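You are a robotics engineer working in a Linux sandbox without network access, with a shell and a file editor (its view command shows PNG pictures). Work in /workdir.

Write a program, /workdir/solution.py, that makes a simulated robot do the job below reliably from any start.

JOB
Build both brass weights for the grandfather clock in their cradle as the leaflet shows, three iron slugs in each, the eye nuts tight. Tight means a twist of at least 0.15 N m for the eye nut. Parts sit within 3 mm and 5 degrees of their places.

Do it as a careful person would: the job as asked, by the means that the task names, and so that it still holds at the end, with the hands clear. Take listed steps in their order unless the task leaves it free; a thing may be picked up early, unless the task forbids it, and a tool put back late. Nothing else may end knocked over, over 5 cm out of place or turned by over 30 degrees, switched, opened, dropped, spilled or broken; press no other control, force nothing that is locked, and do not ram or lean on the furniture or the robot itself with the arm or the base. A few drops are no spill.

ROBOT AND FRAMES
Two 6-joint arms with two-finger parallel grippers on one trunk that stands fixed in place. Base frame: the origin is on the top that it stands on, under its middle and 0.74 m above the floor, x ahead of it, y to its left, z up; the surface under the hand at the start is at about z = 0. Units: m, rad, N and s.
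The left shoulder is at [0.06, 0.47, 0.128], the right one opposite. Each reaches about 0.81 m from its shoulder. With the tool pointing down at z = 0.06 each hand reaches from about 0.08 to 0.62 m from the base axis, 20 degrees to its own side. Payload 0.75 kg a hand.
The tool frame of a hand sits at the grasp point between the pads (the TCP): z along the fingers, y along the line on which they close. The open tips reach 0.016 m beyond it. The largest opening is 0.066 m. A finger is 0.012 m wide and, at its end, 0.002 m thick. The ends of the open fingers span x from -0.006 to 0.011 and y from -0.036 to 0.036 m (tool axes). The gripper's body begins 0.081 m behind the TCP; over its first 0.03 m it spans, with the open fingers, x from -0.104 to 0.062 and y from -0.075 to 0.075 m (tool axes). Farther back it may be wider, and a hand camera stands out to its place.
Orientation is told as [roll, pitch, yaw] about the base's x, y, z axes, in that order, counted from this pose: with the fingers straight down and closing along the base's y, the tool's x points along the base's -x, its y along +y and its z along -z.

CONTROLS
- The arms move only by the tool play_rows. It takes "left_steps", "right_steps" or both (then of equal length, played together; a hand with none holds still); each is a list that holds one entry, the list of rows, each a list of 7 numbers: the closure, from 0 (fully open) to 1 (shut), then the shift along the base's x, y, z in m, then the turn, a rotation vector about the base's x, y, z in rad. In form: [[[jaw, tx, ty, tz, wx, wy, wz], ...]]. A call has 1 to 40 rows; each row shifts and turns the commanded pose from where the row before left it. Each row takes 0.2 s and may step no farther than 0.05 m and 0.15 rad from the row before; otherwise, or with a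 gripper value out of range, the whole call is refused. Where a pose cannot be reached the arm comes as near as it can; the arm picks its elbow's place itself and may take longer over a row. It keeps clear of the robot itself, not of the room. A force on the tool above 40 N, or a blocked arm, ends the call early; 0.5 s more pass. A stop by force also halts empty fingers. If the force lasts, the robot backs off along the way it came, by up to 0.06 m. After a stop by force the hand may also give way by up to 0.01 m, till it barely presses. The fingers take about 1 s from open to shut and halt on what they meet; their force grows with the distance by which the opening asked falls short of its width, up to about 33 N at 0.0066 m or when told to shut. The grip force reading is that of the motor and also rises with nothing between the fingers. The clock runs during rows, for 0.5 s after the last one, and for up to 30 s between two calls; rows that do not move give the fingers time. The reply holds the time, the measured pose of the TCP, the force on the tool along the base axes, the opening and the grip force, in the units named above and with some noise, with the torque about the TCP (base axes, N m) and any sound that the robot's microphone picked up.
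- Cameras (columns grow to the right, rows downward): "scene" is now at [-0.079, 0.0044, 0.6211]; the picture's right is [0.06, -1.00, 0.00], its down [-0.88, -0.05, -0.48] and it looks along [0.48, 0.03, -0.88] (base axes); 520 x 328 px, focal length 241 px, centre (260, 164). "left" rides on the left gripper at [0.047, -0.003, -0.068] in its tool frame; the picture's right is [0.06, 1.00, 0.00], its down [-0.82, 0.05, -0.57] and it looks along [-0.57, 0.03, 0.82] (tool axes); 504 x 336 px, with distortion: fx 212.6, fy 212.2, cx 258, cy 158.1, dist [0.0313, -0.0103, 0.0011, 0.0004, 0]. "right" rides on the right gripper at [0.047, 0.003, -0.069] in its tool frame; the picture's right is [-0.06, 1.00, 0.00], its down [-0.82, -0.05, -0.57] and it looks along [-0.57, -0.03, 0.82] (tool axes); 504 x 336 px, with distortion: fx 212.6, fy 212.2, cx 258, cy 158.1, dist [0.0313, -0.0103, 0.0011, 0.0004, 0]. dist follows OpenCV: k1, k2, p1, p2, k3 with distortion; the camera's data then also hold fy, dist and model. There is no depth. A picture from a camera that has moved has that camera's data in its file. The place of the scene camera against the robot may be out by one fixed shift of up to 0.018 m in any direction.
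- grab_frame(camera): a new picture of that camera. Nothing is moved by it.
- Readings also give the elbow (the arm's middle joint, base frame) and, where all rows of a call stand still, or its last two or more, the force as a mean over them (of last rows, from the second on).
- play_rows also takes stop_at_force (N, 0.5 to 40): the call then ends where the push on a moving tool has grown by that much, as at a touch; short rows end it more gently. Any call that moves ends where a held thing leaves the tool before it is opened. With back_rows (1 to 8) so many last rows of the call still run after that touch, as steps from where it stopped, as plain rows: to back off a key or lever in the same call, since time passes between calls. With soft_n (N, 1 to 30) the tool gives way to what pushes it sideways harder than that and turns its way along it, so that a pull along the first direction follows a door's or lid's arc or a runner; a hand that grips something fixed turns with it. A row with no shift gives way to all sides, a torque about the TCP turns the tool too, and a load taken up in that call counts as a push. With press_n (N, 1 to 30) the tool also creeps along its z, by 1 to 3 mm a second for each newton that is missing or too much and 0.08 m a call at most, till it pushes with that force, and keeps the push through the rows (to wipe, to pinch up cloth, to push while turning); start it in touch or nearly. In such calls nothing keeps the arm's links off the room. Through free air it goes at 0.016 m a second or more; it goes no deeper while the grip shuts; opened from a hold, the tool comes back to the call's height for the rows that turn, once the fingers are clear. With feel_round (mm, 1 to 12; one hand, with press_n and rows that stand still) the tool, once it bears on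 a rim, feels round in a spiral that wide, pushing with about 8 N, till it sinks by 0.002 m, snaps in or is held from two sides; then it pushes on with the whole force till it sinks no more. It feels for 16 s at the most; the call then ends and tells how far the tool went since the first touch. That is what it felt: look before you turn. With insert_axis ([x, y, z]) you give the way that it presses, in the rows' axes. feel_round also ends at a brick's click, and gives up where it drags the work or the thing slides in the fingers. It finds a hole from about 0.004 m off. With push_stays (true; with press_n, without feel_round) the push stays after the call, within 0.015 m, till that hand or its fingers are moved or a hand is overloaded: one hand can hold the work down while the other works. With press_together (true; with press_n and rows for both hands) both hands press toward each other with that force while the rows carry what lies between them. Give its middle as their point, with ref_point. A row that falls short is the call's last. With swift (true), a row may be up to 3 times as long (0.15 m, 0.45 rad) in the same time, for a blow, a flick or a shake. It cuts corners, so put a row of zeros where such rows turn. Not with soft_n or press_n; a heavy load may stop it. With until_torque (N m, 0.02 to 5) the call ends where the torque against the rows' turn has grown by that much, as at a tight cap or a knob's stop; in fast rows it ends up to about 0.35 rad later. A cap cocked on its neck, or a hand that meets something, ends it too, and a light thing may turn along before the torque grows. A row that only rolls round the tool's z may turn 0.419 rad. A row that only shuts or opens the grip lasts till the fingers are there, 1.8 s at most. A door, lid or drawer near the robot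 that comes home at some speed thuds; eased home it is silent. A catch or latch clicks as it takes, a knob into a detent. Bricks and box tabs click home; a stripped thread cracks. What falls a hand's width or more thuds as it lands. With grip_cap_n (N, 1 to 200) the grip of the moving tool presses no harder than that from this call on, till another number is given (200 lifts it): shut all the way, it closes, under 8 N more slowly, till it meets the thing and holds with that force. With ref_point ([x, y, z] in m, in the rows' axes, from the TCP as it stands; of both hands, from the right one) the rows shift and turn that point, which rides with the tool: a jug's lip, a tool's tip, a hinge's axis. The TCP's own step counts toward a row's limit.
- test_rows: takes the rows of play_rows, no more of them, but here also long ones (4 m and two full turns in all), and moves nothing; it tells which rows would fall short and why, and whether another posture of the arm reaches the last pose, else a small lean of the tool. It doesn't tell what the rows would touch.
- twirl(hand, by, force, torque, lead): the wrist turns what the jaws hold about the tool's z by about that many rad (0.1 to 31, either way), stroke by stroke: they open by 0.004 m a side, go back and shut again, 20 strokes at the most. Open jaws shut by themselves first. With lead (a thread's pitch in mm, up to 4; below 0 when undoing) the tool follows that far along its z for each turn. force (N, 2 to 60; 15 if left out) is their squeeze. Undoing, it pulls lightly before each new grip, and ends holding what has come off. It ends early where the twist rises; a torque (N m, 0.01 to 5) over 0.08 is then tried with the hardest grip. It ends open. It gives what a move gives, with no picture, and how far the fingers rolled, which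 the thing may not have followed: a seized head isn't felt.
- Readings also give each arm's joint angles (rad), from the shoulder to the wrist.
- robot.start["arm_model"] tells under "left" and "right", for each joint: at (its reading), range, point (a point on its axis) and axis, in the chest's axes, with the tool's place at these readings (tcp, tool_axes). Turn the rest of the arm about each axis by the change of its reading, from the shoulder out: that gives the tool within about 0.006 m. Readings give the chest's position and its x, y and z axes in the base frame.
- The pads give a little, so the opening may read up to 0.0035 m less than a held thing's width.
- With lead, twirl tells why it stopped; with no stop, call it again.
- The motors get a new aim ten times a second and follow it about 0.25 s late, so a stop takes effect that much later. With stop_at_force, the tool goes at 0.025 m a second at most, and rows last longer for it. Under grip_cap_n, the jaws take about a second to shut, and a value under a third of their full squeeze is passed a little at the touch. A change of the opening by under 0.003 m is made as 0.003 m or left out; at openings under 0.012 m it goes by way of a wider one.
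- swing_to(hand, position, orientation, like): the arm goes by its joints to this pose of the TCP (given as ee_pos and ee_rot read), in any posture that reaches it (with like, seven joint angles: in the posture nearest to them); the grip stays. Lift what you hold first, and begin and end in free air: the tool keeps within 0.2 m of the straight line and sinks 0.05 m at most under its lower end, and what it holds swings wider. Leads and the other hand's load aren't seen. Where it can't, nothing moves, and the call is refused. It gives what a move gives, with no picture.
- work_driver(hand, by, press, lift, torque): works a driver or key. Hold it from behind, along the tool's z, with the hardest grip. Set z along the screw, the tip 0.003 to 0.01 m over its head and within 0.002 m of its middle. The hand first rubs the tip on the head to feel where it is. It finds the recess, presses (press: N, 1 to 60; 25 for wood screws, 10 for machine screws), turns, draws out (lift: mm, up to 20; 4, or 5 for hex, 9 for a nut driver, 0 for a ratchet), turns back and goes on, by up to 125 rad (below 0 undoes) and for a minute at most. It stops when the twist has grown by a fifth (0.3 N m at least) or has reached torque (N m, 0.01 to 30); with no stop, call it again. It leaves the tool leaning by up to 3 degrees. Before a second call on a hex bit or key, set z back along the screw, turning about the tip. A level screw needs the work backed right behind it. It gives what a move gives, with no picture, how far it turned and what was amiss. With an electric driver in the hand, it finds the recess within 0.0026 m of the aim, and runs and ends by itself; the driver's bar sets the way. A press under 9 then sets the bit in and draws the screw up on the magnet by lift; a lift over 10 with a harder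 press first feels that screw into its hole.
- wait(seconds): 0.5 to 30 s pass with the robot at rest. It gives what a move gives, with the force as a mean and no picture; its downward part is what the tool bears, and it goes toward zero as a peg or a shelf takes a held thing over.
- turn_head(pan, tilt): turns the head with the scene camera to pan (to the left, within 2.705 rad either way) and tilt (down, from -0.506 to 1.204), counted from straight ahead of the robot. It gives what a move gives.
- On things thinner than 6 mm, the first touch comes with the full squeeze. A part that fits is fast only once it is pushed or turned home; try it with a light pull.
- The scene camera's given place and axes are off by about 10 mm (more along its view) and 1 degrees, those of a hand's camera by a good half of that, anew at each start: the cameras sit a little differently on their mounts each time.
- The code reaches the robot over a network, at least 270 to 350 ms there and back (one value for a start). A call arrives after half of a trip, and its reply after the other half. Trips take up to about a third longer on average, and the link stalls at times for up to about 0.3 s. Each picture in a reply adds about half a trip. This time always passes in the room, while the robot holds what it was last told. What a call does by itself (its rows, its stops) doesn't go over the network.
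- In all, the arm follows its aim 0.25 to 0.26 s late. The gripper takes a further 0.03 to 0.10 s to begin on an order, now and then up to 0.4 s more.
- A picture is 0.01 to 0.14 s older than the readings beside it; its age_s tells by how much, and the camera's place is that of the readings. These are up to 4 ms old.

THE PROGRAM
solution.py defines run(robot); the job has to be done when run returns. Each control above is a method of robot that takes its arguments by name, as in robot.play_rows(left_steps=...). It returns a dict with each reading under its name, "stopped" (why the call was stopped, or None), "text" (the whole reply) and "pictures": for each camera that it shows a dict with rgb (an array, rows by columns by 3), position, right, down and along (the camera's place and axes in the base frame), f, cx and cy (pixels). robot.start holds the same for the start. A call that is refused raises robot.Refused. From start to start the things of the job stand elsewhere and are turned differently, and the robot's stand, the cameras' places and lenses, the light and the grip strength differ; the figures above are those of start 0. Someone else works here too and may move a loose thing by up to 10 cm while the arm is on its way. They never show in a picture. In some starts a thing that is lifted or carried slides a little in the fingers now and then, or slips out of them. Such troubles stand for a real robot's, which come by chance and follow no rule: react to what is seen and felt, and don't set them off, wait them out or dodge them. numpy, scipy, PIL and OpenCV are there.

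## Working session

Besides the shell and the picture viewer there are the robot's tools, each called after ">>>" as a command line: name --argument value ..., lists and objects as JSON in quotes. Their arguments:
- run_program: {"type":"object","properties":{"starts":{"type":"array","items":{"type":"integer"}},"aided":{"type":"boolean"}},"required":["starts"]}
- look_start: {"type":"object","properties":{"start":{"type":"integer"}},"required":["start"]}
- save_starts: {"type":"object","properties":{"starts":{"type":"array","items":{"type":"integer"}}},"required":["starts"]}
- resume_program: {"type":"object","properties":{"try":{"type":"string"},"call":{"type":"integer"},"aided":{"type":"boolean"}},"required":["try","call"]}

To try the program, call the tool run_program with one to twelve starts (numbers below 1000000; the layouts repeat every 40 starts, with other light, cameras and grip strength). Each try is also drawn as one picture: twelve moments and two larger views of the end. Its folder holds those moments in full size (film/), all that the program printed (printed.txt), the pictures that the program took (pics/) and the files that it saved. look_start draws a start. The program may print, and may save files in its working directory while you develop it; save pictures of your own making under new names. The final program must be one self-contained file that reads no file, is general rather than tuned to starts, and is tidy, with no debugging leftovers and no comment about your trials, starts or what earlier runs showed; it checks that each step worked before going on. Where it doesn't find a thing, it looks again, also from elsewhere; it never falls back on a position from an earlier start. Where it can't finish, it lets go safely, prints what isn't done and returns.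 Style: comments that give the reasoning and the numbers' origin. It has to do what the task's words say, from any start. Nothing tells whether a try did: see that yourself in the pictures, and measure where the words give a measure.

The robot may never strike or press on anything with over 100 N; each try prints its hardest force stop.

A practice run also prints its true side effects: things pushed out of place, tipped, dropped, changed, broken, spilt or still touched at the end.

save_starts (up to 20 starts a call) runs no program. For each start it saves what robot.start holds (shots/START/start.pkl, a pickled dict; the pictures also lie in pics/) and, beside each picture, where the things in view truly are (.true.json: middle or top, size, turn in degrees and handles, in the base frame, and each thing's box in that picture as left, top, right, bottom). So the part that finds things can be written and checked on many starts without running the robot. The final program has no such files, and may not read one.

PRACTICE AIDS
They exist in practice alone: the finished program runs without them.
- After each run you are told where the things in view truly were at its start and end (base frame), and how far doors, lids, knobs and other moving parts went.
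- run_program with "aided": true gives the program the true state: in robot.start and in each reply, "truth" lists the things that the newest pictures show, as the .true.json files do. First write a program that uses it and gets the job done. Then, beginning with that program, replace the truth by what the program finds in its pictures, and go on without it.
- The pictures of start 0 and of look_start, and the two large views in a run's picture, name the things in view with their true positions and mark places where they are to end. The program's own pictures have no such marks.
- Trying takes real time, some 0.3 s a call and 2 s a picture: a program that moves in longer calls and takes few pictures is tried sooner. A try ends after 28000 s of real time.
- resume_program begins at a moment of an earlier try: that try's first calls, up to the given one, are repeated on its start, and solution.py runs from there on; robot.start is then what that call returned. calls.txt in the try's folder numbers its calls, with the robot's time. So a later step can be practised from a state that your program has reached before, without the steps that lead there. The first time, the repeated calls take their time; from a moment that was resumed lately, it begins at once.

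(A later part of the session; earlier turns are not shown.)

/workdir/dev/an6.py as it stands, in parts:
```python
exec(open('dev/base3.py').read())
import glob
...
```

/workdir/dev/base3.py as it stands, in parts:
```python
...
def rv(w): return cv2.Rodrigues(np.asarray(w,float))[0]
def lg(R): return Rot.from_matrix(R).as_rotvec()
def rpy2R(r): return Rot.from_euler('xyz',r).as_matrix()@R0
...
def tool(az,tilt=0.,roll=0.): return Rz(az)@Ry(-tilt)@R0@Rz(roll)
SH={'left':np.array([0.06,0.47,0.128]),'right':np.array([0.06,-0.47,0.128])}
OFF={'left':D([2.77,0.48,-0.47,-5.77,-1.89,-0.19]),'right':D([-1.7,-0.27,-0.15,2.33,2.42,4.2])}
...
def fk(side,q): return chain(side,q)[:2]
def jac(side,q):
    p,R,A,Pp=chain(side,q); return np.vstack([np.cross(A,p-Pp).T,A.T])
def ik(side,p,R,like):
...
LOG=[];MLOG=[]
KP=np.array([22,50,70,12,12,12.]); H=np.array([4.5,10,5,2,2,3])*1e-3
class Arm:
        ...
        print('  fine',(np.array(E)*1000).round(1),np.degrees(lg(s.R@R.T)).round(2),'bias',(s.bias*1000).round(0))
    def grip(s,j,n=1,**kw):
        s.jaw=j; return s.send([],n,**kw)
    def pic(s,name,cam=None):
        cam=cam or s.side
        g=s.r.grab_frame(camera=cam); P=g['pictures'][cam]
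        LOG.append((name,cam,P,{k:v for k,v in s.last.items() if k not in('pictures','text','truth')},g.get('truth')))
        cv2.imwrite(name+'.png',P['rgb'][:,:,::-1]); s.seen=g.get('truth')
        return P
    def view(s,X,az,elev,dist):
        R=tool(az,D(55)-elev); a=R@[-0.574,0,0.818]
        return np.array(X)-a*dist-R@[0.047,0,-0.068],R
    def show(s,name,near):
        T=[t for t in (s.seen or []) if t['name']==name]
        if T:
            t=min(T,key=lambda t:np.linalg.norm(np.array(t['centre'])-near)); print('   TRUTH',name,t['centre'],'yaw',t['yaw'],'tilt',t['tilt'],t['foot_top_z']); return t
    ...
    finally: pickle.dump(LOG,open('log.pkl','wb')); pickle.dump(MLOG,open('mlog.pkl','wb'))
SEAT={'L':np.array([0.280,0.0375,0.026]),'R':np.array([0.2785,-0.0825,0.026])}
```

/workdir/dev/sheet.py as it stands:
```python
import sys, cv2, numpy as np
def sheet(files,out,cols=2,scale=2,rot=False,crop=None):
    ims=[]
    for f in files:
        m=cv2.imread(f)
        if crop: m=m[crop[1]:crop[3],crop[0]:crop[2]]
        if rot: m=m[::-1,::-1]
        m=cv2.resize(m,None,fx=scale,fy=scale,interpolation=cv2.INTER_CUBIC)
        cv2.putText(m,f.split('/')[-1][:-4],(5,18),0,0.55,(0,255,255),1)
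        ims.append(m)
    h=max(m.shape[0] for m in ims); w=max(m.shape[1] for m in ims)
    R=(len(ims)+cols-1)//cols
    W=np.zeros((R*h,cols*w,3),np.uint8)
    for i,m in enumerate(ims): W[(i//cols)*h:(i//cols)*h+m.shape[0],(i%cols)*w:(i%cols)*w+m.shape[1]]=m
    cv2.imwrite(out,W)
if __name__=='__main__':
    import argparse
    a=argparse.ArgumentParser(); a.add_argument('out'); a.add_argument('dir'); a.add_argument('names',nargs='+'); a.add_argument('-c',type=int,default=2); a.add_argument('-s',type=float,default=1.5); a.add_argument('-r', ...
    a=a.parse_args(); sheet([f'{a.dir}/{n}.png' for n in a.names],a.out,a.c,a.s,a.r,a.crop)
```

```bash
cd /workdir; python3 - <<'E'
s=open('dev/base3.py').read()
a=s.index("KP=np.array"); b=s.index("    def grip(s")
new='''KP=np.array([25,70,90,25,25,25.]); H=np.array([4,7,5,1,1,2])*1e-3
class Arm:
    def __init__(s,robot,side,jaw=None,load=0.):
        s.r=robot; s.side=side; Arm.last=robot.start; s.quiet=False; s.load=load; s.borne=load
        s.jaw=jaw if jaw is not None else (0. if robot.start[side+'_opening']>0.064 else 1.)
        s.off=OFF[side]; s.band=np.zeros(6); s.push=np.zeros(3); s.pushed=np.zeros(3); s.sum=np.zeros(6)
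    @property
    def qr(s): return ik(s.side,np.array(s.last[s.side+'_ee_pos']),rpy2R(s.last[s.side+'_ee_rot']),np.array(s.last[s.side+'_joint angles'])[IDX])
    @property
    def q(s): return s.qr+s.off
    @property
    def p(s): return fk(s.side,s.q)[0]
    @property
    def R(s): return fk(s.side,s.q)[1]
    @property
    def F(s): return np.array(s.last[s.side+'_ft_force'])
    def az(s,p): d=np.array(p)[:2]-SH[s.side][:2]; return np.arctan2(d[1],d[0])
    def send(s,c0,cs,still=0,**kw):
        rows=[]; pr,Rr=fk(s.side,c0)
        for c in cs:
            p2,R2=fk(s.side,c); d=p2-pr; w=lg(R2@Rr.T); n=int(max(1,np.ceil(np.linalg.norm(d)/0.049),np.ceil(np.linalg.norm(w)/0.149)))
            rows+=[[float(x) for x in (s.jaw,*(d/n),*(w/n))]]*n; pr,Rr=p2,R2
        if cs: s.sum=s.sum+cs[-1]-c0
        rows+=[[s.jaw,0,0,0,0,0,0]]*still
        for i in range(0,len(rows),40):
            Arm.last=s.r.play_rows(**{s.side+'_steps':[rows[i:i+40]]},**kw)
            if s.last['stopped']: break
        s.note('')
        return s.last
    def note(s,tag):
        l=s.last;k=s.side
        MLOG.append((k,tag,s.sum.copy(),s.qr,np.r_[l[k+'_ft_force'],l[k+'_wrist_torque']],s.load,l['clock']))
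        if s.quiet and not l['stopped']: return
        extra=[x for x in l['text'].split('\\n') if not x.startswith(('clock','left_','right_','chest','head','left joints','right joints'))]
        print(tag,k[0],l['clock'],'p',(s.p*1000).round(1),'z',s.R[:,2].round(3),'F',l[k+'_ft_force'],'T',l[k+'_wrist_torque'],'o',l[k+'_opening'],l[k+'_gripper_force'],l['stopped'] or '',extra or '')
    def lead(s,q,load,push): return jac(s.side,q)[:3].T@(UP*load+push)/KP+H*s.band
    def joints(s,qs,still=0,start=None,**kw):
        prev=s.q if start is None else start; cs=[]; c0=prev-s.off+s.lead(prev,s.borne,s.pushed)
        for q in qs:
            d=q-prev; prev=q
            s.band=s.band+(np.sign(d)-s.band)*np.minimum(1,np.abs(d)/0.005)
            cs.append(q-s.off+s.lead(q,s.load,s.push))
        s.borne,s.pushed=s.load,np.array(s.push,float)
        s.send(c0,cs,still,**kw)
    def go(s,p,R=None,step=0.03,rstep=0.1,**kw):
        p0,Ra=s.p,s.R
        if R is None or np.linalg.norm(lg(R@Ra.T))<0.008: R=Ra
        d=np.array(p,float)-p0; w=lg(R@Ra.T)
        n=int(max(1,np.ceil(np.linalg.norm(d)/step),np.ceil(np.linalg.norm(w)/rstep)))
        q=s.q; qs=[]
        for t in np.arange(1,n+1)/n: q=ik(s.side,p0+d*t,rv(w*t)@Ra,q); qs.append(q)
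        kw.setdefault('still',1)
        s.joints(qs,**kw)
    def by(s,d,**kw): s.go(s.p+d,**kw)
    def swing(s,p,R,like=None,**kw):
        q0=s.q; q1=ik(s.side,np.array(p,float),R,q0 if like is None else like); n=int(np.ceil(np.abs(q1-q0).max()/0.09))+1
        kw.setdefault('still',2)
        s.joints([q0+(q1-q0)*t for t in np.arange(1,n+1)/n],**kw)
    def fine(s,p,R,tol=0.0006,n=8):
        E=[]; qq=s.quiet; s.quiet=True
        for i in range(n+1):
            E.append(np.linalg.norm(s.p-p))
            if i==n or E[-1]<tol and np.linalg.norm(lg(R@s.R.T))<0.012: break
            s.go(p,R)
        s.quiet=qq
        print('  fine',(np.array(E)*1000).round(1),np.degrees(lg(s.R@R.T)).round(2))
    def sink(s,P,R,step=0.003,free=None,maxlag=0.006):
        "down to P; lateral feedback while above z=free; ends at a stall"
        lag=0; out=[]; qq=s.quiet; s.quiet=True
        for i in range(60):
            p=s.p
            if p[2]<P[2]+0.0005: break
            dz=min(step,p[2]-P[2]+0.0003)
            xy=P[:2] if free is None or p[2]>free else p[:2]
            s.go(np.r_[xy,p[2]-dz],R if free is None or p[2]>free else None)
            got=p[2]-s.p[2]; lag=max(0,lag+dz-got) if got<0.6*dz else 0
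            out.append('%.1f,%.1f,%.1f|%.1f'%(*((s.p-P)*1000),s.F[2]))
            if lag>maxlag: break
        s.quiet=qq; print('  sink',' '.join(out)); return s.p[2]-P[2]
'''
s=s[:a]+new+s[b:]
s=s.replace("return s.send([],n,**kw)","return s.send(s.qr,[],n,**kw)").replace("[0.280,0.0375,0.026]","[0.280,0.04,0.024]").replace("[0.2785,-0.0825,0.026]","[0.28,-0.08,0.024]")
open('dev/base4.py','w').write(s)
E
cat dev/base4.py - > solution.py <<'E'
def hv(az): return np.r_[np.cos(az),np.sin(az),0]
def main(robot):
    L=Arm(robot,'left'); Rr=Arm(robot,'right'); L.quiet=Rr.quiet=True
    Rr.go([0.33,-0.3,0.3],tool(0.6,0.3)); Rr.swing(*Rr.view([0.28,-0.02,0.11],D(75),D(30),0.3))
    for k,(xy,yaw,seat) in enumerate([((0.16,0.117),-7,'R'),((0.492,0.391),69,'L')]):
        t=D(40); S=SEAT[seat]; h=0.09
        azp=D(-68); az0=L.az(xy); az0+=((azp+D(yaw+1)-az0+D(45))%D(90))-D(45); print('az',np.degrees([az0,azp]))
        R=tool(az0,t); P=np.r_[xy,h]; back=hv(az0)*0.045
        L.swing(P-back+UP*0.15,R); L.go(P-back,R); L.go(P-back*0.3,R); L.fine(P,R); L.pic(f'sp{k}_pre'); L.show('weight spindle',P)
        L.grip(1); L.load=1.2; L.go(P+UP*0.13,R); L.pic(f'sp{k}_up'); t=L.show('weight spindle',P); print(L.p)
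        R=tool(azp,D(40)); P=S+UP*h
        L.go(np.r_[S[:2],0.22],R); L.go(P+UP*0.04,R); L.go(P+UP*0.02,R); L.sink(P+UP*0.004,R); L.fine(P+UP*0.004,R)
        Rr.pic(f'sp{k}_obs1'); t=Rr.show('weight spindle',S+UP*0.09)
        P[:2]+=S[:2]-t['centre'][:2]; L.fine(P+UP*0.003,R);Rr.pic(f'sp{k}_obs1'); t=Rr.show('weight spindle',S+UP*0.09)
        L.sink(P-UP*0.02,R,step=0.002,free=P[2])
        Rr.pic(f'sp{k}_obs2'); Rr.show('weight spindle',S+UP*0.09)
        L.load=0; L.by(UP*0.003); L.quiet=False; L.note(''); L.grip(0.5)
        L.by(-hv(azp)*0.05+UP*0.02); L.by(UP*0.17); L.grip(0); L.quiet=True
        Rr.pic(f'sp{k}_obs3'); Rr.show('weight spindle',S+UP*0.09)
    print('CALLS',len(MLOG)+len(LOG))
    for k,(xy,seat) in enumerate([((0.175,0.237),'R'),((0.257,0.262),'L')]):
        t=D(42); S=SEAT[seat]; h=0.027; az0=L.az(xy); azp=D(-62)
        R=tool(az0,t); P=np.r_[xy,h]
        L.swing(P+UP*0.2,R); L.go(P+UP*0.05,R); L.go(P+UP*0.015,R); L.sink(P,R); L.fine(P,R); L.pic(f'sl{k}_pre')
        L.quiet=False
        L.grip(1); L.load=5.7; L.by(UP*0.0); L.go(P+UP*0.03,R); L.go(P+UP*0.23,R); L.pic(f'sl{k}_up'); L.show('iron slug',L.p); print(L.p)
        R=tool(azp,t); P=np.r_[S[:2],0.185+h]
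        L.go(P+UP*0.04,R); L.go(P+UP*0.02,R); L.quiet=True; L.sink(P+UP*0.006,R); L.fine(P+UP*0.006,R)
        Rr.pic(f'sl{k}_obs1'); Rr.show('iron slug',L.p); L.pic(f'sl{k}_own1')
        L.sink(P-UP*0.02,R,step=0.003,free=P[2])
        Rr.pic(f'sl{k}_obs2'); Rr.show('iron slug',L.p); Rr.show('weight spindle',S+UP*0.09)
        L.sink(np.r_[S[:2],0.024+h],R,step=0.01,free=1,maxlag=0.015)
        Rr.pic(f'sl{k}_obs3'); Rr.show('iron slug',L.p); Rr.show('weight spindle',S+UP*0.09)
        L.quiet=False; L.note(''); L.load=0; L.by(UP*0.012); L.grip(0)
        L.by(-hv(azp)*0.05+UP*0.02); L.by(UP*0.19); L.quiet=True
        Rr.pic(f'sl{k}_obs4'); Rr.show('iron slug',S)
E
```

```text
(no output)
```

>>> run_program --starts '[0]' --aided true

```text
start 0: the program ran to its end; ended at 351 s after 252 calls; force stops 0; side effects: none; picture: runs/012_start0/film.png
truly, at the start (base frame, m): weight spindle middle [0.492, 0.391, 0.087], turned 69.0 degrees; iron slug middle [0.175, 0.237, 0.021], turned 1.0 degrees; iron slug middle [0.268, 0.457, 0.021], turned -2.0 degrees; iron slug middle [0.162, 0.009, 0.021], turned 44.0 degrees; brass shell middle [0.364, -0.131, 0.069], turned -153.0 degrees; brass top middle [0.351, -0.426, 0.008], turned -176.0 degrees; weight spindle middle [0.16, 0.117, 0.087], turned -7.0 degrees; iron slug middle [-0.003, 0.132, 0.021], turned -162.0 degrees; iron slug middle [0.257, 0.262, 0.021], turned -21.0 degrees; iron slug middle [0.383, -0.034, 0.021], turned -165.0 degrees; brass shell middle [0.429, -0.305, 0.069], turned -112.0 degrees; brass top middle [0.103, -0.12, 0.008], turned 139.0 degrees; eye nut middle [0.208, -0.379, 0.006], turned -3.0 degrees; eye nut middle [0.193, -0.086, 0.006], turned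 -95.0 degrees; parts board middle [0.39, 0.26, 0.009], turned -90.0 degrees; leaflet middle [0.558, 0.031, 0.133], turned -91.0 degrees
truly, at the end (base frame, m): weight spindle middle [0.28, 0.04, 0.097], turned 0.0 degrees; iron slug middle [0.28, -0.08, 0.054], turned -4.0 degrees; iron slug middle [0.268, 0.457, 0.021], turned -2.0 degrees; iron slug middle [0.162, 0.009, 0.021], turned 44.0 degrees; brass shell middle [0.364, -0.131, 0.069], turned -153.0 degrees; brass top middle [0.351, -0.426, 0.008], turned -176.0 degrees; weight spindle middle [0.28, -0.08, 0.097], turned 0.0 degrees; iron slug middle [-0.003, 0.132, 0.021], turned -162.0 degrees; iron slug middle [0.346, -0.039, 0.024], turned 179.0 degrees; iron slug middle [0.399, -0.035, 0.021], turned -166.0 degrees; brass shell middle [0.429, -0.305, 0.069], turned -112.0 degrees; brass top middle [0.103, -0.12, 0.008], turned 139.0 degrees; eye nut middle [0.208, -0.379, 0.006], turned -3.0 degrees; eye nut middle [0.193, -0.086, 0.006], turned -95.0 degrees; parts board middle [0.39, 0.26, 0.009], turned -90.0 degrees; leaflet middle [0.558, 0.031, 0.133], turned -91.0 degrees
0.3,-0.1,9.8|3.8 -1.3,-1.1,6.3|1.3 -0.6,0.8,3.0|3.2 0.0,0.3,-0.8|4.4
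  fine [0.8 2.1 1.1 1.2 0.9 1.4 2.4 0.7 4.4] [ 0.27  0.62 -0.43]
 l 288.0 p [255.3 264.3  25.4] z [ 0.456 -0.479 -0.75 ] F [-0.9, 1.0, 0.0] T [0.12, 0.21, 0.02] o 0.0482 32.5  
 l 289.3 p [260.9 257.9  33.5] z [ 0.476 -0.501 -0.723] F [-0.6, -0.2, -10.0] T [0.15, 0.16, -0.02] o 0.0482 32.8  
 l 290.6 p [258.2 260.3  58.7] z [ 0.469 -0.491 -0.734] F [-0.6, 0.1, -12.1] T [-0.08, -0.07, -0.03] o 0.0482 33.0  
 l 293.1 p [255.4 264.  260.7] z [ 0.464 -0.488 -0.74 ] F [2.2, 1.2, -9.8] T [-0.09, -0.01, -0.04] o 0.0482 32.4  
   TRUTH iron slug [0.255, 0.258, 0.258] yaw -21.0 tilt 1 [0.236, 0.279]
[0.2554 0.264  0.2607]
 l 296.4 p [278.9  40.5 254. ] z [ 0.31  -0.594 -0.742] F [-4.1, 7.7, -8.9] T [-0.08, 0.01, 0.09] o 0.0482 32.5  
 l 297.7 p [281.6  38.3 237.2] z [ 0.319 -0.598 -0.736] F [0.7, -0.2, -1.8] T [0.18, 0.15, -0.06] o 0.0482 32.9  
  sink 0.6,-0.4,15.4|-3.0 -0.1,0.6,12.8|-1.9 -0.6,-0.8,10.7|-2.1 -1.2,-0.6,7.4|-2.2 0.3,0.3,4.5|-1.5 0.2,0.3,1.7|-1.8 0.3,-0.5,-0.1|-2.3
  fine [0.6 1.2 2.5 2.7 1.6 0.8 0.7 1.7 1.5] [-0.08 -0.21 -0.11]
   TRUTH iron slug [0.283, 0.034, 0.215] yaw -37.0 tilt 1 [0.194, 0.236]
  sink 0.3,-0.9,26.4|-2.4 -0.1,0.6,23.5|-2.5 0.1,0.3,22.2|-2.8 -0.8,-0.6,19.6|-2.6 -0.9,-0.9,15.9|-1.8 -1.1,-0.9,12.8|-1.5 -1.1,-1.3,9.5|-1.6 -1.4,-1.0,7.3|-2.1 -1.7,-1.0,3.8|-1.8 -1.8,-1.0,0.5|-1.1 -2.1,-1.2,0.1|-1.5
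   TRUTH iron slug [0.28, 0.033, 0.188] yaw -36.0 tilt 1 [0.167, 0.21]
   TRUTH weight spindle [0.268, 0.064, 0.102] yaw 2.0 tilt 19 [0.007, 0.197]
  sink -3.0,-1.8,131.0|-1.3 -2.7,-2.3,120.4|-1.5 -3.0,-3.1,110.1|-2.9 -2.7,-3.1,99.8|-1.9 -1.8,-2.3,90.6|-0.8 -0.8,-5.5,89.2|6.5 0.2,-8.7,91.4|13.9
   TRUTH iron slug [0.283, 0.026, 0.139] yaw -37.0 tilt 4 [0.115, 0.162]
   TRUTH weight spindle [0.268, 0.062, 0.102] yaw 2.0 tilt 17 [0.008, 0.197]
 l 343.1 p [280.2  31.3 142.4] z [ 0.325 -0.628 -0.707] F [-0.7, 3.7, 13.9] T [0.91, 0.42, -0.04] o 0.0482 33.0  
 l 345.0 p [278.3  34.4 125.2] z [ 0.304 -0.591 -0.748] F [1.9, -8.6, 3.2] T [-0.37, -0.57, 0.02] o 0.0482 32.9  
 l 346.5 p [276.2  40.7 117.3] z [ 0.295 -0.563 -0.772] F [1.0, -0.3, 2.4] T [-0.1, -0.04, -0.04] o 0.066 0.1  
 l 348.0 p [252.8  87.6 126.4] z [ 0.291 -0.543 -0.787] F [4.0, -5.8, -0.5] T [-0.05, -0.06, -0.04] o 0.066 0.0  
 l 350.5 p [253.8  85.3 314.4] z [ 0.285 -0.537 -0.794] F [-1.6, 4.9, -4.1] T [-0.02, -0.03, 0.11] o 0.066 0.0  
   TRUTH iron slug [0.346, -0.039, 0.024] yaw 179.0 tilt 90 [-0.005, 0.053]
```

```bash
cd /workdir; head -42 runs/012_start0/printed.txt | cut -c1-330
```

```text
az [-74. -68.]
  fine [15.9  0.8  0.9  1.3  1.   0.9  0.8  1.1  2.4] [ 0.21 -0.16 -0.38]
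   TRUTH weight spindle [0.16, 0.117, 0.087] yaw -7.0 tilt 0 [0.0, 0.175]
   TRUTH weight spindle [0.159, 0.112, 0.219] yaw -3.0 tilt 1 [0.132, 0.307]
[0.1605 0.1147 0.2209]
  sink -0.2,0.4,14.3|0.4 1.1,0.3,11.1|1.5 1.1,0.7,7.9|1.0 1.2,0.3,5.0|2.0 -0.6,-0.0,0.8|0.3 -0.9,-0.3,-1.0|1.0
  fine [1.4 1.6 2.7 2.  0.6 1.1 1.2 1.2 1.4] [-0.16 -0.17  0.21]
   TRUTH weight spindle [0.283, -0.079, 0.116] yaw 3.0 tilt 0 [0.028, 0.203]
  fine [4.5 2.3 2.1 1.9 2.9 2.6 2.2 2.9 2. ] [ 0.26  0.25 -0.07]
   TRUTH weight spindle [0.279, -0.08, 0.114] yaw 3.0 tilt 0 [0.026, 0.201]
  sink 0.5,-0.2,20.6|-2.6 1.5,-0.8,21.1|0.1 0.9,0.6,17.9|-0.1 0.9,-0.1,17.8|0.8 0.9,0.4,15.6|1.5 0.6,0.6,13.9|-0.5 0.6,0.8,10.6|-0.7 0.4,0.7,9.0|1.4 0.3,0.3,8.0|1.7 0.1,0.1,7.1|1.7 0.4,-0.3,5.6|2.7 0.8,-0.6,5.5|5.5 0.9,-0.8,5.4|6.9 1.7,-2.3,6.0|9.8
   TRUTH weight spindle [0.281, -0.084, 0.099] yaw 1.0 tilt 3 [0.01, 0.187]
 l 84.5 p [278.8 -83.4  99.3] z [ 0.248 -0.608 -0.754] F [0.8, 0.2, 3.9] T [-0.11, -0.12, -0.08] o 0.0047 32.6  
 l 86.0 p [277.9 -80.6  96.1] z [ 0.247 -0.593 -0.766] F [-0.5, 4.6, 1.2] T [-0.08, -0.06, -0.01] o 0.0327 0.0  
 l 87.5 p [257.9 -33.4 105.6] z [ 0.239 -0.581 -0.778] F [3.9, -7.4, -0.6] T [0.08, 0.03, -0.03] o 0.0327 0.1  
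 l 89.9 p [258.6 -36.2 275.4] z [ 0.237 -0.581 -0.778] F [-1.5, 4.8, -4.4] T [-0.05, -0.03, 0.05] o 0.0327 0.1  
 l 91.5 p [258.3 -36.7 277.3] z [ 0.237 -0.583 -0.777] F [-3.1, 5.0, -4.5] T [-0.09, 0.03, 0.07] o 0.0657 0.0  
   TRUTH weight spindle [0.28, -0.08, 0.097] yaw 0.0 tilt 0 [0.01, 0.185]
az [  2. -68.]
  fine [17.6  2.2  1.4  1.6  0.9  2.7  1.   1.   2. ] [ 0.1   0.27 -0.36]
   TRUTH weight spindle [0.492, 0.391, 0.087] yaw 69.0 tilt 0 [0.0, 0.175]
   TRUTH weight spindle [0.494, 0.394, 0.217] yaw 72.0 tilt 0 [0.13, 0.305]
[0.4951 0.3909 0.2197]
  sink 0.5,-0.4,13.0|2.7 2.7,1.1,10.0|0.4 -0.2,-0.0,6.3|1.5 -0.7,-0.3,3.3|2.1 0.8,0.8,-0.4|1.0
  fine [1.2 0.4] [-0.13 -0.12  0.23]
   TRUTH weight spindle [0.282, 0.034, 0.114] yaw 2.0 tilt 0 [0.026, 0.202]
  fine [6.8 4.5 2.  1.9 2.6 3.7 0.9 1.2 1.9] [ 0.16  0.24 -0.26]
   TRUTH weight spindle [0.278, 0.04, 0.113] yaw 2.0 tilt 0 [0.025, 0.2]
  sink 0.9,0.7,22.4|-0.1 0.9,0.1,20.2|1.2 0.4,0.2,19.0|1.7 0.0,-0.4,18.0|4.2 0.4,-1.0,18.1|5.5 0.7,-0.9,13.3|1.0 0.5,-1.1,11.5|1.8 0.3,-1.3,9.3|2.8 0.3,-1.3,7.7|6.2 0.8,-1.6,7.7|6.0 1.4,-2.8,7.4|5.7 1.4,-3.5,6.3|3.2 1.3,-2.8,5.3|5.7 1.4,-2.9,5.1|9.6
   TRUTH weight spindle [0.281, 0.037, 0.098] yaw 0.0 tilt 2 [0.01, 0.187]
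 l 162.5 p [279.2  43.6  98.9] z [ 0.247 -0.608 -0.755] F [-0.6, 1.1, 4.7] T [-0.32, -0.14, -0.02] o 0.0047 33.3  
 l 164.0 p [279.3  44.9  97.7] z [ 0.246 -0.602 -0.76 ] F [2.4, 0.5, 1.4] T [0.03, 0.06, -0.04] o 0.0327 0.1  
 l 165.5 p [258.9  93.3 108.9] z [ 0.237 -0.59  -0.772] F [2.2, -5.9, -2.0] T [-0.04, -0.03, 0.09] o 0.0327 0.1  
 l 167.8 p [260.5  92.1 276.3] z [ 0.23  -0.583 -0.78 ] F [0.2, 0.0, -3.9] T [-0.07, -0.05, -0.03] o 0.0327 0.1  
 l 169.2 p [260.4  91.8 277.7] z [ 0.231 -0.585 -0.777] F [-0.3, -0.8, -0.9] T [0.12, 0.0, -0.07] o 0.0657 0.1  
   TRUTH weight spindle [0.28, 0.04, 0.097] yaw 0.0 tilt 0 [0.01, 0.185]
CALLS 122
  sink 0.4,0.1,12.1|3.4 -0.9,-0.3,9.4|3.2 0.9,-0.3,5.3|2.7 -1.2,-0.2,2.8|1.3 -0.2,0.5,-0.1|3.5
  fine [0.5] [-0.13  0.12 -0.1 ]
 l 185.9 p [176.1 238.5  26.3] z [ 0.298 -0.6   -0.742] F [-0.5, -0.9, 4.1] T [0.1, 0.13, -0.06] o 0.0482 32.7  
 l 187.2 p [176.5 236.4  29.2] z [ 0.304 -0.61  -0.732] F [-1.6, -1.2, -10.5] T [0.12, 0.03, 0.01] o 0.0481 31.9  
 l 188.5 p [175.2 229.1  63.4] z [ 0.299 -0.626 -0.721] F [-1.1, -0.9, -10.9] T [-0.06, -0.06, 0.02] o 0.048 32.1  
```

```bash
cd /workdir; sed -n 43,66p runs/012_start0/printed.txt | cut -c1-330;  python3 dev/sheet.py pics/s1.png runs/012_start0 sl0_own1 sl0_obs1 sl1_own1 sl1_obs1 sl1_obs2 sl1_obs3 -c 2 -s 1.5 -r
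```

```text
 l 191.4 p [174.8 240.8 257. ] z [ 0.299 -0.597 -0.745] F [-0.9, 0.0, -10.6] T [-0.12, 0.04, -0.01] o 0.048 32.1  
   TRUTH iron slug [0.172, 0.236, 0.253] yaw -1.0 tilt 1 [0.232, 0.274]
[0.1748 0.2408 0.257 ]
 l 195.5 p [282.1 -76.8 263.6] z [ 0.321 -0.598 -0.734] F [-3.8, 9.8, -9.9] T [-0.13, 0.05, 0.08] o 0.048 32.1  
 l 197.0 p [278.9 -82.3 235.8] z [ 0.312 -0.599 -0.738] F [2.2, -0.4, -1.5] T [0.16, 0.13, -0.05] o 0.048 31.5  
  sink -1.3,-1.3,14.2|-2.0 -0.2,0.4,9.4|-3.7 0.2,-0.3,8.3|-1.7 0.0,0.1,4.1|-2.1 -0.0,0.4,2.7|-2.3 1.1,0.0,0.7|-3.2 1.8,0.7,-0.0|-3.5
  fine [2.  0.8 1.8 2.7 1.4 1.3 1.2 1.6 2.1] [ 0.17  0.43 -0.02]
   TRUTH iron slug [0.284, -0.081, 0.212] yaw 1.0 tilt 0 [0.19, 0.233]
  sink 1.9,1.6,21.2|-3.1 0.9,0.1,21.4|-3.6 -0.7,-0.4,19.1|-2.3 -1.1,-0.4,16.6|-1.1 -1.5,-0.3,13.6|-1.6 -1.6,-0.8,13.7|-1.4 -1.9,-0.5,10.4|-1.7 -2.0,-0.9,8.9|-2.2 -2.3,-0.9,6.3|-2.4 -2.7,-0.6,2.8|-2.1 -2.9,-1.2,0.1|-0.9
   TRUTH iron slug [0.28, -0.083, 0.186] yaw 0.0 tilt 1 [0.165, 0.207]
   TRUTH weight spindle [0.28, -0.081, 0.098] yaw 0.0 tilt 1 [0.01, 0.185]
  sink -2.1,-0.8,130.1|-0.9 -2.6,-0.8,121.0|-1.6 -2.3,-1.1,110.9|-2.0 -2.8,-1.8,100.4|-1.7 -2.5,-1.5,89.7|-2.5 -2.2,-2.4,80.4|-1.0 -2.8,-2.7,68.4|-0.8 -3.4,-3.3,59.1|-1.4 -3.6,-3.2,49.4|-1.1 -1.6,-3.8,39.5|-0.8 -2.0,-3.9,29.0|0.1 -2.6,-2.9,18.5|0.4 -2.1,-3.2,10.4|3.7 -1.3,-4.0,10.2|15.9 0.4,-6.6,7.6|15.8
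   TRUTH iron slug [0.282, -0.084, 0.057] yaw -5.0 tilt 6 [0.032, 0.081]
   TRUTH weight spindle [0.284, -0.088, 0.1] yaw 0.0 tilt 6 [0.009, 0.191]
 l 252.6 p [280.4 -86.6  58.6] z [ 0.325 -0.612 -0.721] F [-6.5, 17.7, 15.8] T [0.3, 0.13, -0.03] o 0.0476 31.0  
 l 254.4 p [279.6 -85.   55.2] z [ 0.319 -0.59  -0.742] F [-5.8, 13.1, 17.1] T [-0.15, 0.06, -0.15] o 0.0476 30.6  
 l 255.7 p [279.9 -86.2  53.9] z [ 0.316 -0.594 -0.74 ] F [-3.1, 7.3, 16.0] T [-0.28, -0.01, 0.08] o 0.0656 0.0  
 l 257.2 p [252.8 -34.6  43.2] z [ 0.301 -0.552 -0.778] F [3.8, -7.9, 0.9] T [0.38, 0.0, -0.2] o 0.0656 0.0  
 l 259.8 p [253.7 -33.5 220.9] z [ 0.298 -0.525 -0.797] F [-0.2, 0.5, -3.3] T [-0.12, -0.04, 0.06] o 0.0656 0.0  
   TRUTH iron slug [0.28, -0.08, 0.054] yaw -5.0 tilt 0 [0.033, 0.075]
  sink 0.0,-0.7,12.3|3.1 -0.3,-0.1,9.8|3.8 -1.3,-1.1,6.3|1.3 -0.6,0.8,3.0|3.2 0.0,0.3,-0.8|4.4
  fine [0.8 2.1 1.1 1.2 0.9 1.4 2.4 0.7 4.4] [ 0.27  0.62 -0.43]
 l 288.0 p [255.3 264.3  25.4] z [ 0.456 -0.479 -0.75 ] F [-0.9, 1.0, 0.0] T [0.12, 0.21, 0.02] o 0.0482 32.5  
 l 289.3 p [260.9 257.9  33.5] z [ 0.476 -0.501 -0.723] F [-0.6, -0.2, -10.0] T [0.15, 0.16, -0.02] o 0.0482 32.8  
```

View /workdir/pics/s1.png

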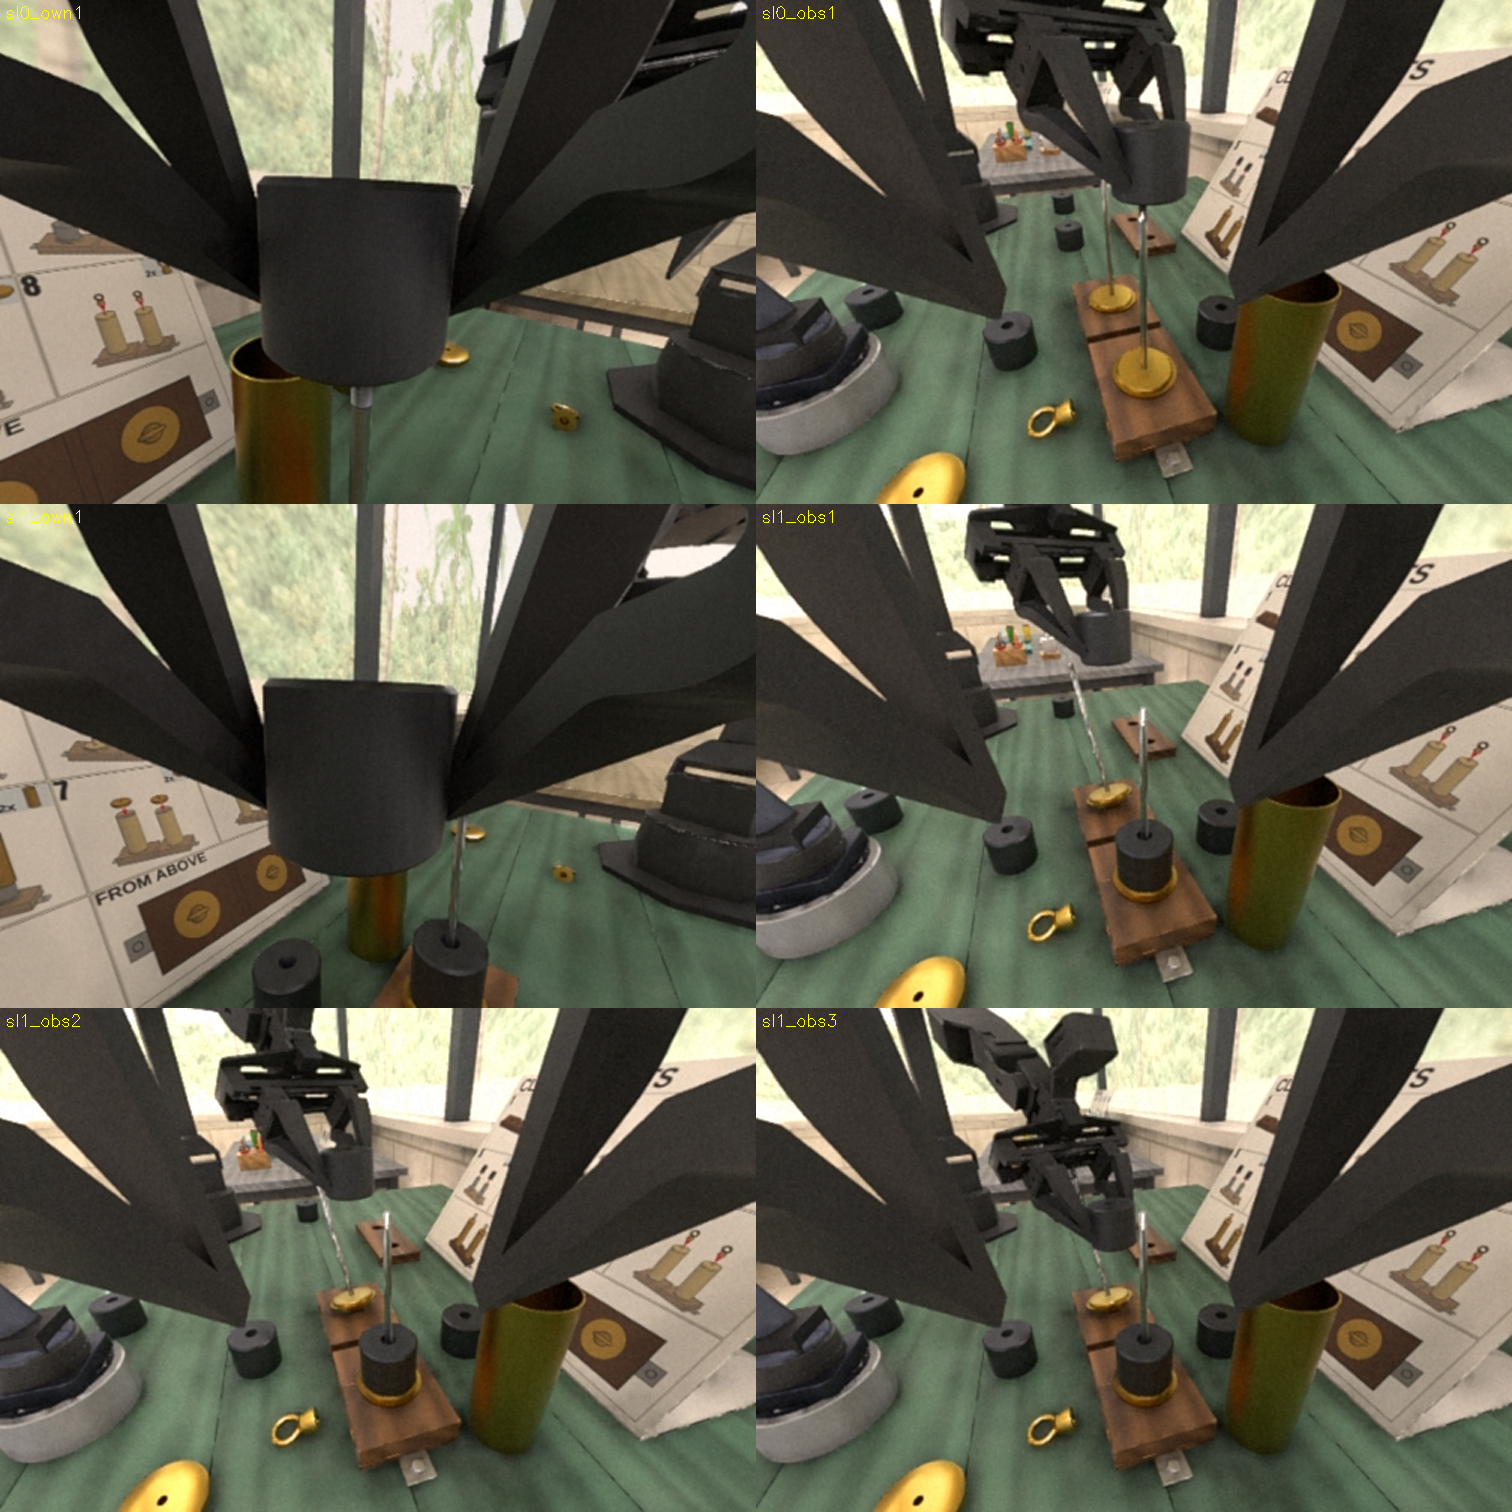

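```bash
cd /workdir; cat dev/base4.py - > solution.py <<'E'
def main(robot):
    L=Arm(robot,'left'); L.quiet=True
    R=tool(-1.1,D(40)); P=np.array([0.28,0.04,0.27])
    L.go(P,R)
    def row(d,n=1,still=1):
        Arm.last=robot.play_rows(left_steps=[[[0,*d,0,0,0]]*n+[[0]*7]*still]); return np.array(Arm.last['left_ee_pos'])*1000
    for name,d in (('tan',[0.89,0.45,0]),('rad',[0.45,-0.89,0]),('down',[0,0,-1])):
        d=np.array(d); row(d*0.01,2); p0=row(d*0.002,3)
        for st,n in ((0.0003,30),(0.001,16),(-0.001,24)):
            out=[]
            for i in range(n): p=row(d*st); out.append((p-p0)@d); p0=p
            print(name,st,' '.join('%.1f'%x for x in out))
E
```

```text
(no output)
```

>>> run_program --starts '[0]' --aided true

```text
start 0: the program ran to its end; ended at 290 s after 217 calls; force stops 0; side effects: none; picture: runs/013_start0/film.png
truly, at the start (base frame, m): weight spindle middle [0.492, 0.391, 0.087], turned 69.0 degrees; iron slug middle [0.175, 0.237, 0.021], turned 1.0 degrees; iron slug middle [0.268, 0.457, 0.021], turned -2.0 degrees; iron slug middle [0.162, 0.009, 0.021], turned 44.0 degrees; brass shell middle [0.364, -0.131, 0.069], turned -153.0 degrees; brass top middle [0.351, -0.426, 0.008], turned -176.0 degrees; weight spindle middle [0.16, 0.117, 0.087], turned -7.0 degrees; iron slug middle [-0.003, 0.132, 0.021], turned -162.0 degrees; iron slug middle [0.257, 0.262, 0.021], turned -21.0 degrees; iron slug middle [0.383, -0.034, 0.021], turned -165.0 degrees; brass shell middle [0.429, -0.305, 0.069], turned -112.0 degrees; brass top middle [0.103, -0.12, 0.008], turned 139.0 degrees; eye nut middle [0.208, -0.379, 0.006], turned -3.0 degrees; eye nut middle [0.193, -0.086, 0.006],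 turned -95.0 degrees; parts board middle [0.39, 0.26, 0.009], turned -90.0 degrees; leaflet middle [0.558, 0.031, 0.133], turned -91.0 degrees
truly, at the end (base frame, m): weight spindle middle [0.492, 0.391, 0.087], turned 69.0 degrees; iron slug middle [0.175, 0.237, 0.021], turned 1.0 degrees; iron slug middle [0.268, 0.457, 0.021], turned -2.0 degrees; iron slug middle [0.162, 0.009, 0.021], turned 44.0 degrees; brass shell middle [0.364, -0.131, 0.069], turned -153.0 degrees; brass top middle [0.351, -0.426, 0.008], turned -176.0 degrees; weight spindle middle [0.16, 0.117, 0.087], turned -7.0 degrees; iron slug middle [-0.003, 0.132, 0.021], turned -162.0 degrees; iron slug middle [0.257, 0.262, 0.021], turned -21.0 degrees; iron slug middle [0.383, -0.034, 0.021], turned -165.0 degrees; brass shell middle [0.429, -0.305, 0.069], turned -112.0 degrees; brass top middle [0.103, -0.12, 0.008], turned 139.0 degrees; eye nut middle [0.208, -0.379, 0.006], turned -3.0 degrees; eye nut middle [0.193, -0.086, 0.006], turned -95.0 degrees; leaflet middle [0.558, 0.031, 0.133], turned -91.0 degrees; parts board middle [0.39, 0.26, 0.009], turned -90.0 degrees
tan 0.0003 0.1 0.8 0.1 0.1 1.2 0.3 0.2 0.1 -0.1 0.3 0.4 0.3 1.2 0.1 0.1 0.1 0.0 0.1 0.1 0.8 0.2 0.1 0.0 0.1 1.3 0.1 0.5 0.1 0.1 0.5
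tan 0.001 1.6 0.1 1.4 1.9 0.1 1.2 1.1 1.1 1.6 0.1 1.4 1.7 0.1 0.9 0.7 0.9
tan -0.001 0.1 0.1 0.2 0.1 -0.4 -0.8 -0.6 -1.8 -0.1 -1.8 -0.2 -1.3 -1.3 -1.0 -1.0 -0.9 -1.2 -0.8 -0.7 -1.0 -1.7 -0.1 -2.1 -0.5
rad 0.0003 0.2 0.1 1.6 0.2 0.2 0.4 0.2 0.2 0.3 0.2 0.1 0.4 0.4 0.2 0.2 0.1 0.6 0.4 0.2 0.7 0.2 0.2 0.7 0.3 0.2 0.1 0.2 0.8 0.2 0.6
rad 0.001 0.8 1.0 1.4 1.4 1.1 0.8 1.0 1.1 0.4 1.0 0.9 1.5 0.8 1.4 1.1 0.3
rad -0.001 0.2 -0.0 0.0 0.1 -0.8 -0.8 -0.1 -0.6 -1.6 -0.2 -1.2 -1.8 -0.1 -0.2 -2.0 -1.1 -0.9 -1.2 -1.3 -1.5 -0.1 -1.4 -1.4 -0.4
down 0.0003 0.0 0.2 0.1 0.1 0.0 1.2 0.1 0.1 0.0 0.0 0.0 -0.2 0.1 -0.3 0.2 0.1 0.1 -0.1 0.2 0.2 0.8 0.2 0.1 -0.2 0.2 0.2 0.2 0.8 0.2 0.2
down 0.001 0.7 0.2 0.9 1.4 1.2 0.3 1.6 0.0 0.3 0.6 0.4 0.9 1.7 0.2 0.5 1.5
down -0.001 0.2 0.3 0.7 0.4 0.0 0.0 0.0 -1.3 -0.3 -0.1 -2.6 -0.3 -0.2 -0.4 -1.3 -0.4 0.0 -2.3 -0.2 -0.7 -0.3 -1.1 -0.7 -1.7
```

```bash
cd /workdir; sed -n 120,126p runs/012_start0/calls.txt; python3 - <<'E'
s=open('dev/base4.py').read()
s=s.replace("KP=np.array([25,70,90,25,25,25.]); H=np.array([4,7,5,1,1,2])*1e-3","KP=np.array([43,265,227,10,37,10.]); H=np.array([3,6,4,1,1,1])*1e-3")
s=s.replace("np.minimum(1,np.abs(d)/0.005)","np.minimum(1,np.abs(d)/0.012)").replace("tol=0.0006,n=8","tol=0.0009,n=8")
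s+='''
def hv(az): return np.r_[np.cos(az),np.sin(az),0]
def pick(A,xy,h,az,t,load,top=0.25,jaw=1,**kw):
    R=tool(az,t); P=np.r_[xy,h]
    A.swing(np.r_[xy,top],R); A.go(P+UP*0.05,R); A.go(P+UP*0.015,R); A.sink(P,R); A.fine(P,R)
    A.grip(jaw,**kw); A.load=load; A.go(P+UP*0.03,R); print('lift',(A.p-P)*1000,A.last[A.side+'_opening'],A.F); A.go(np.r_[xy,top],R)
def align(A,O,name,P,R,S,tag):
    A.go(P+UP*0.035,R); A.go(P+UP*0.02,R); A.sink(P+UP*0.008,R)
    O.pic(tag+'_obs'); t=O.show(name,A.p-UP*0.02); A.pic(tag+'_own'); d=np.array(t['centre'])-A.p; print('  in hand',d*1000)
    P[:2]=S[:2]-d[:2]; A.fine(P+UP*0.004,R); return d
'''
open('dev/base4.py','w').write(s)
E
cat dev/base4.py - > solution.py <<'E'
def main(robot):
    L=Arm(robot,'left'); Rr=Arm(robot,'right'); L.quiet=Rr.quiet=True; S=SEAT['R']; t=D(42)
    for k,(xy,az0) in enumerate([((0.175,0.237),-64),((0.257,0.262),-46),((0.162,0.009),-77)]):
        h=0.027; pick(L,xy,h,D(az0),t,5.7)
        R=tool(D(-50),t); P=np.r_[S[:2],0.185+h]
        d=align(L,Rr,'iron slug',P,R,S,f'sl{k}')
        L.sink(P-UP*0.02,R,step=0.003,free=P[2]); zf=0.033+0.042*k+0.021-d[2]
        L.sink(np.r_[P[:2],zf+0.006],R,step=0.015,free=0,maxlag=0.015)
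        L.sink(np.r_[P[:2],zf-0.01],R,step=0.003,free=1,maxlag=0.004)
        Rr.pic(f'sl{k}_obs3'); Rr.show('iron slug',L.p); Rr.show('weight spindle',S+UP*0.09)
        L.quiet=False; L.note(''); L.load=0; L.by(UP*0.002); L.grip(0)
        L.by(UP*0.03); L.go(np.r_[P[:2],0.25],R); L.quiet=True
        Rr.pic(f'sl{k}_obs4'); Rr.show('iron slug',np.r_[S[:2],zf]); Rr.show('weight spindle',SEAT['L'])
    L.go([0.25,0.2,0.32],tool(D(-60),D(20))); L.swing(*L.view([0.28,-0.08,0.17],D(-50),D(30),0.25))
    print('CALLS',len(MLOG)+len(LOG))
    Rr.go([0.3,-0.25,0.33],tool(D(40),D(30)))
    h=0.115; pick(Rr,(0.429,-0.305),h,D(24),t,1.2,top=0.32,grip_cap_n=15)
    R=tool(D(55),t); P=np.r_[S[:2],0.159+h]
    Rr.go(P+UP*0.06,R)
    d=align(Rr,L,'brass shell',P,R,S,'sh')
    Rr.sink(P-UP*0.02,R,step=0.003,free=P[2]); zf=0.029+0.069-d[2]
    Rr.sink(np.r_[P[:2],zf+0.012],R,step=0.015,free=0,maxlag=0.015)
    Rr.sink(np.r_[P[:2],zf-0.01],R,step=0.002,free=1,maxlag=0.005)
    L.pic('sh_obs3'); L.show('brass shell',Rr.p); Rr.load=0; Rr.by(UP*0.003); Rr.grip(0); Rr.by(UP*0.03); Rr.go(np.r_[P[:2],0.25],R)
    L.pic('sh_obs4'); L.show('brass shell',S)
    print('CALLS',len(MLOG)+len(LOG))
    h=0.020; pick(Rr,(0.351,-0.426),h,D(9),D(35),1.5,grip_cap_n=200)
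    R=tool(D(55),D(35)); P=np.r_[S[:2],0.185+h]
    d=align(Rr,L,'brass top',P,R,S,'top')
    Rr.sink(P-UP*0.035,R,step=0.002,free=P[2],maxlag=0.005)
    L.pic('top_obs3'); L.show('brass top',Rr.p); Rr.load=0; Rr.by(UP*0.003); Rr.grip(0); Rr.by(UP*0.03); Rr.go(np.r_[P[:2],0.27],R)
    L.pic('top_obs4'); L.show('brass top',S+UP*0.17); L.show('brass shell',S)
    Rr.go(*Rr.view([0.28,-0.08,0.18],D(55),D(35),0.13)); Rr.pic('top_close')
    print('CALLS',len(MLOG)+len(LOG))
E
```

```text
120 169.6 s grab_frame
121 172.8 s play_rows
122 175.1 s play_rows
123 176.6 s play_rows
124 178.1 s play_rows
125 179.4 s play_rows
126 180.7 s play_rows
```

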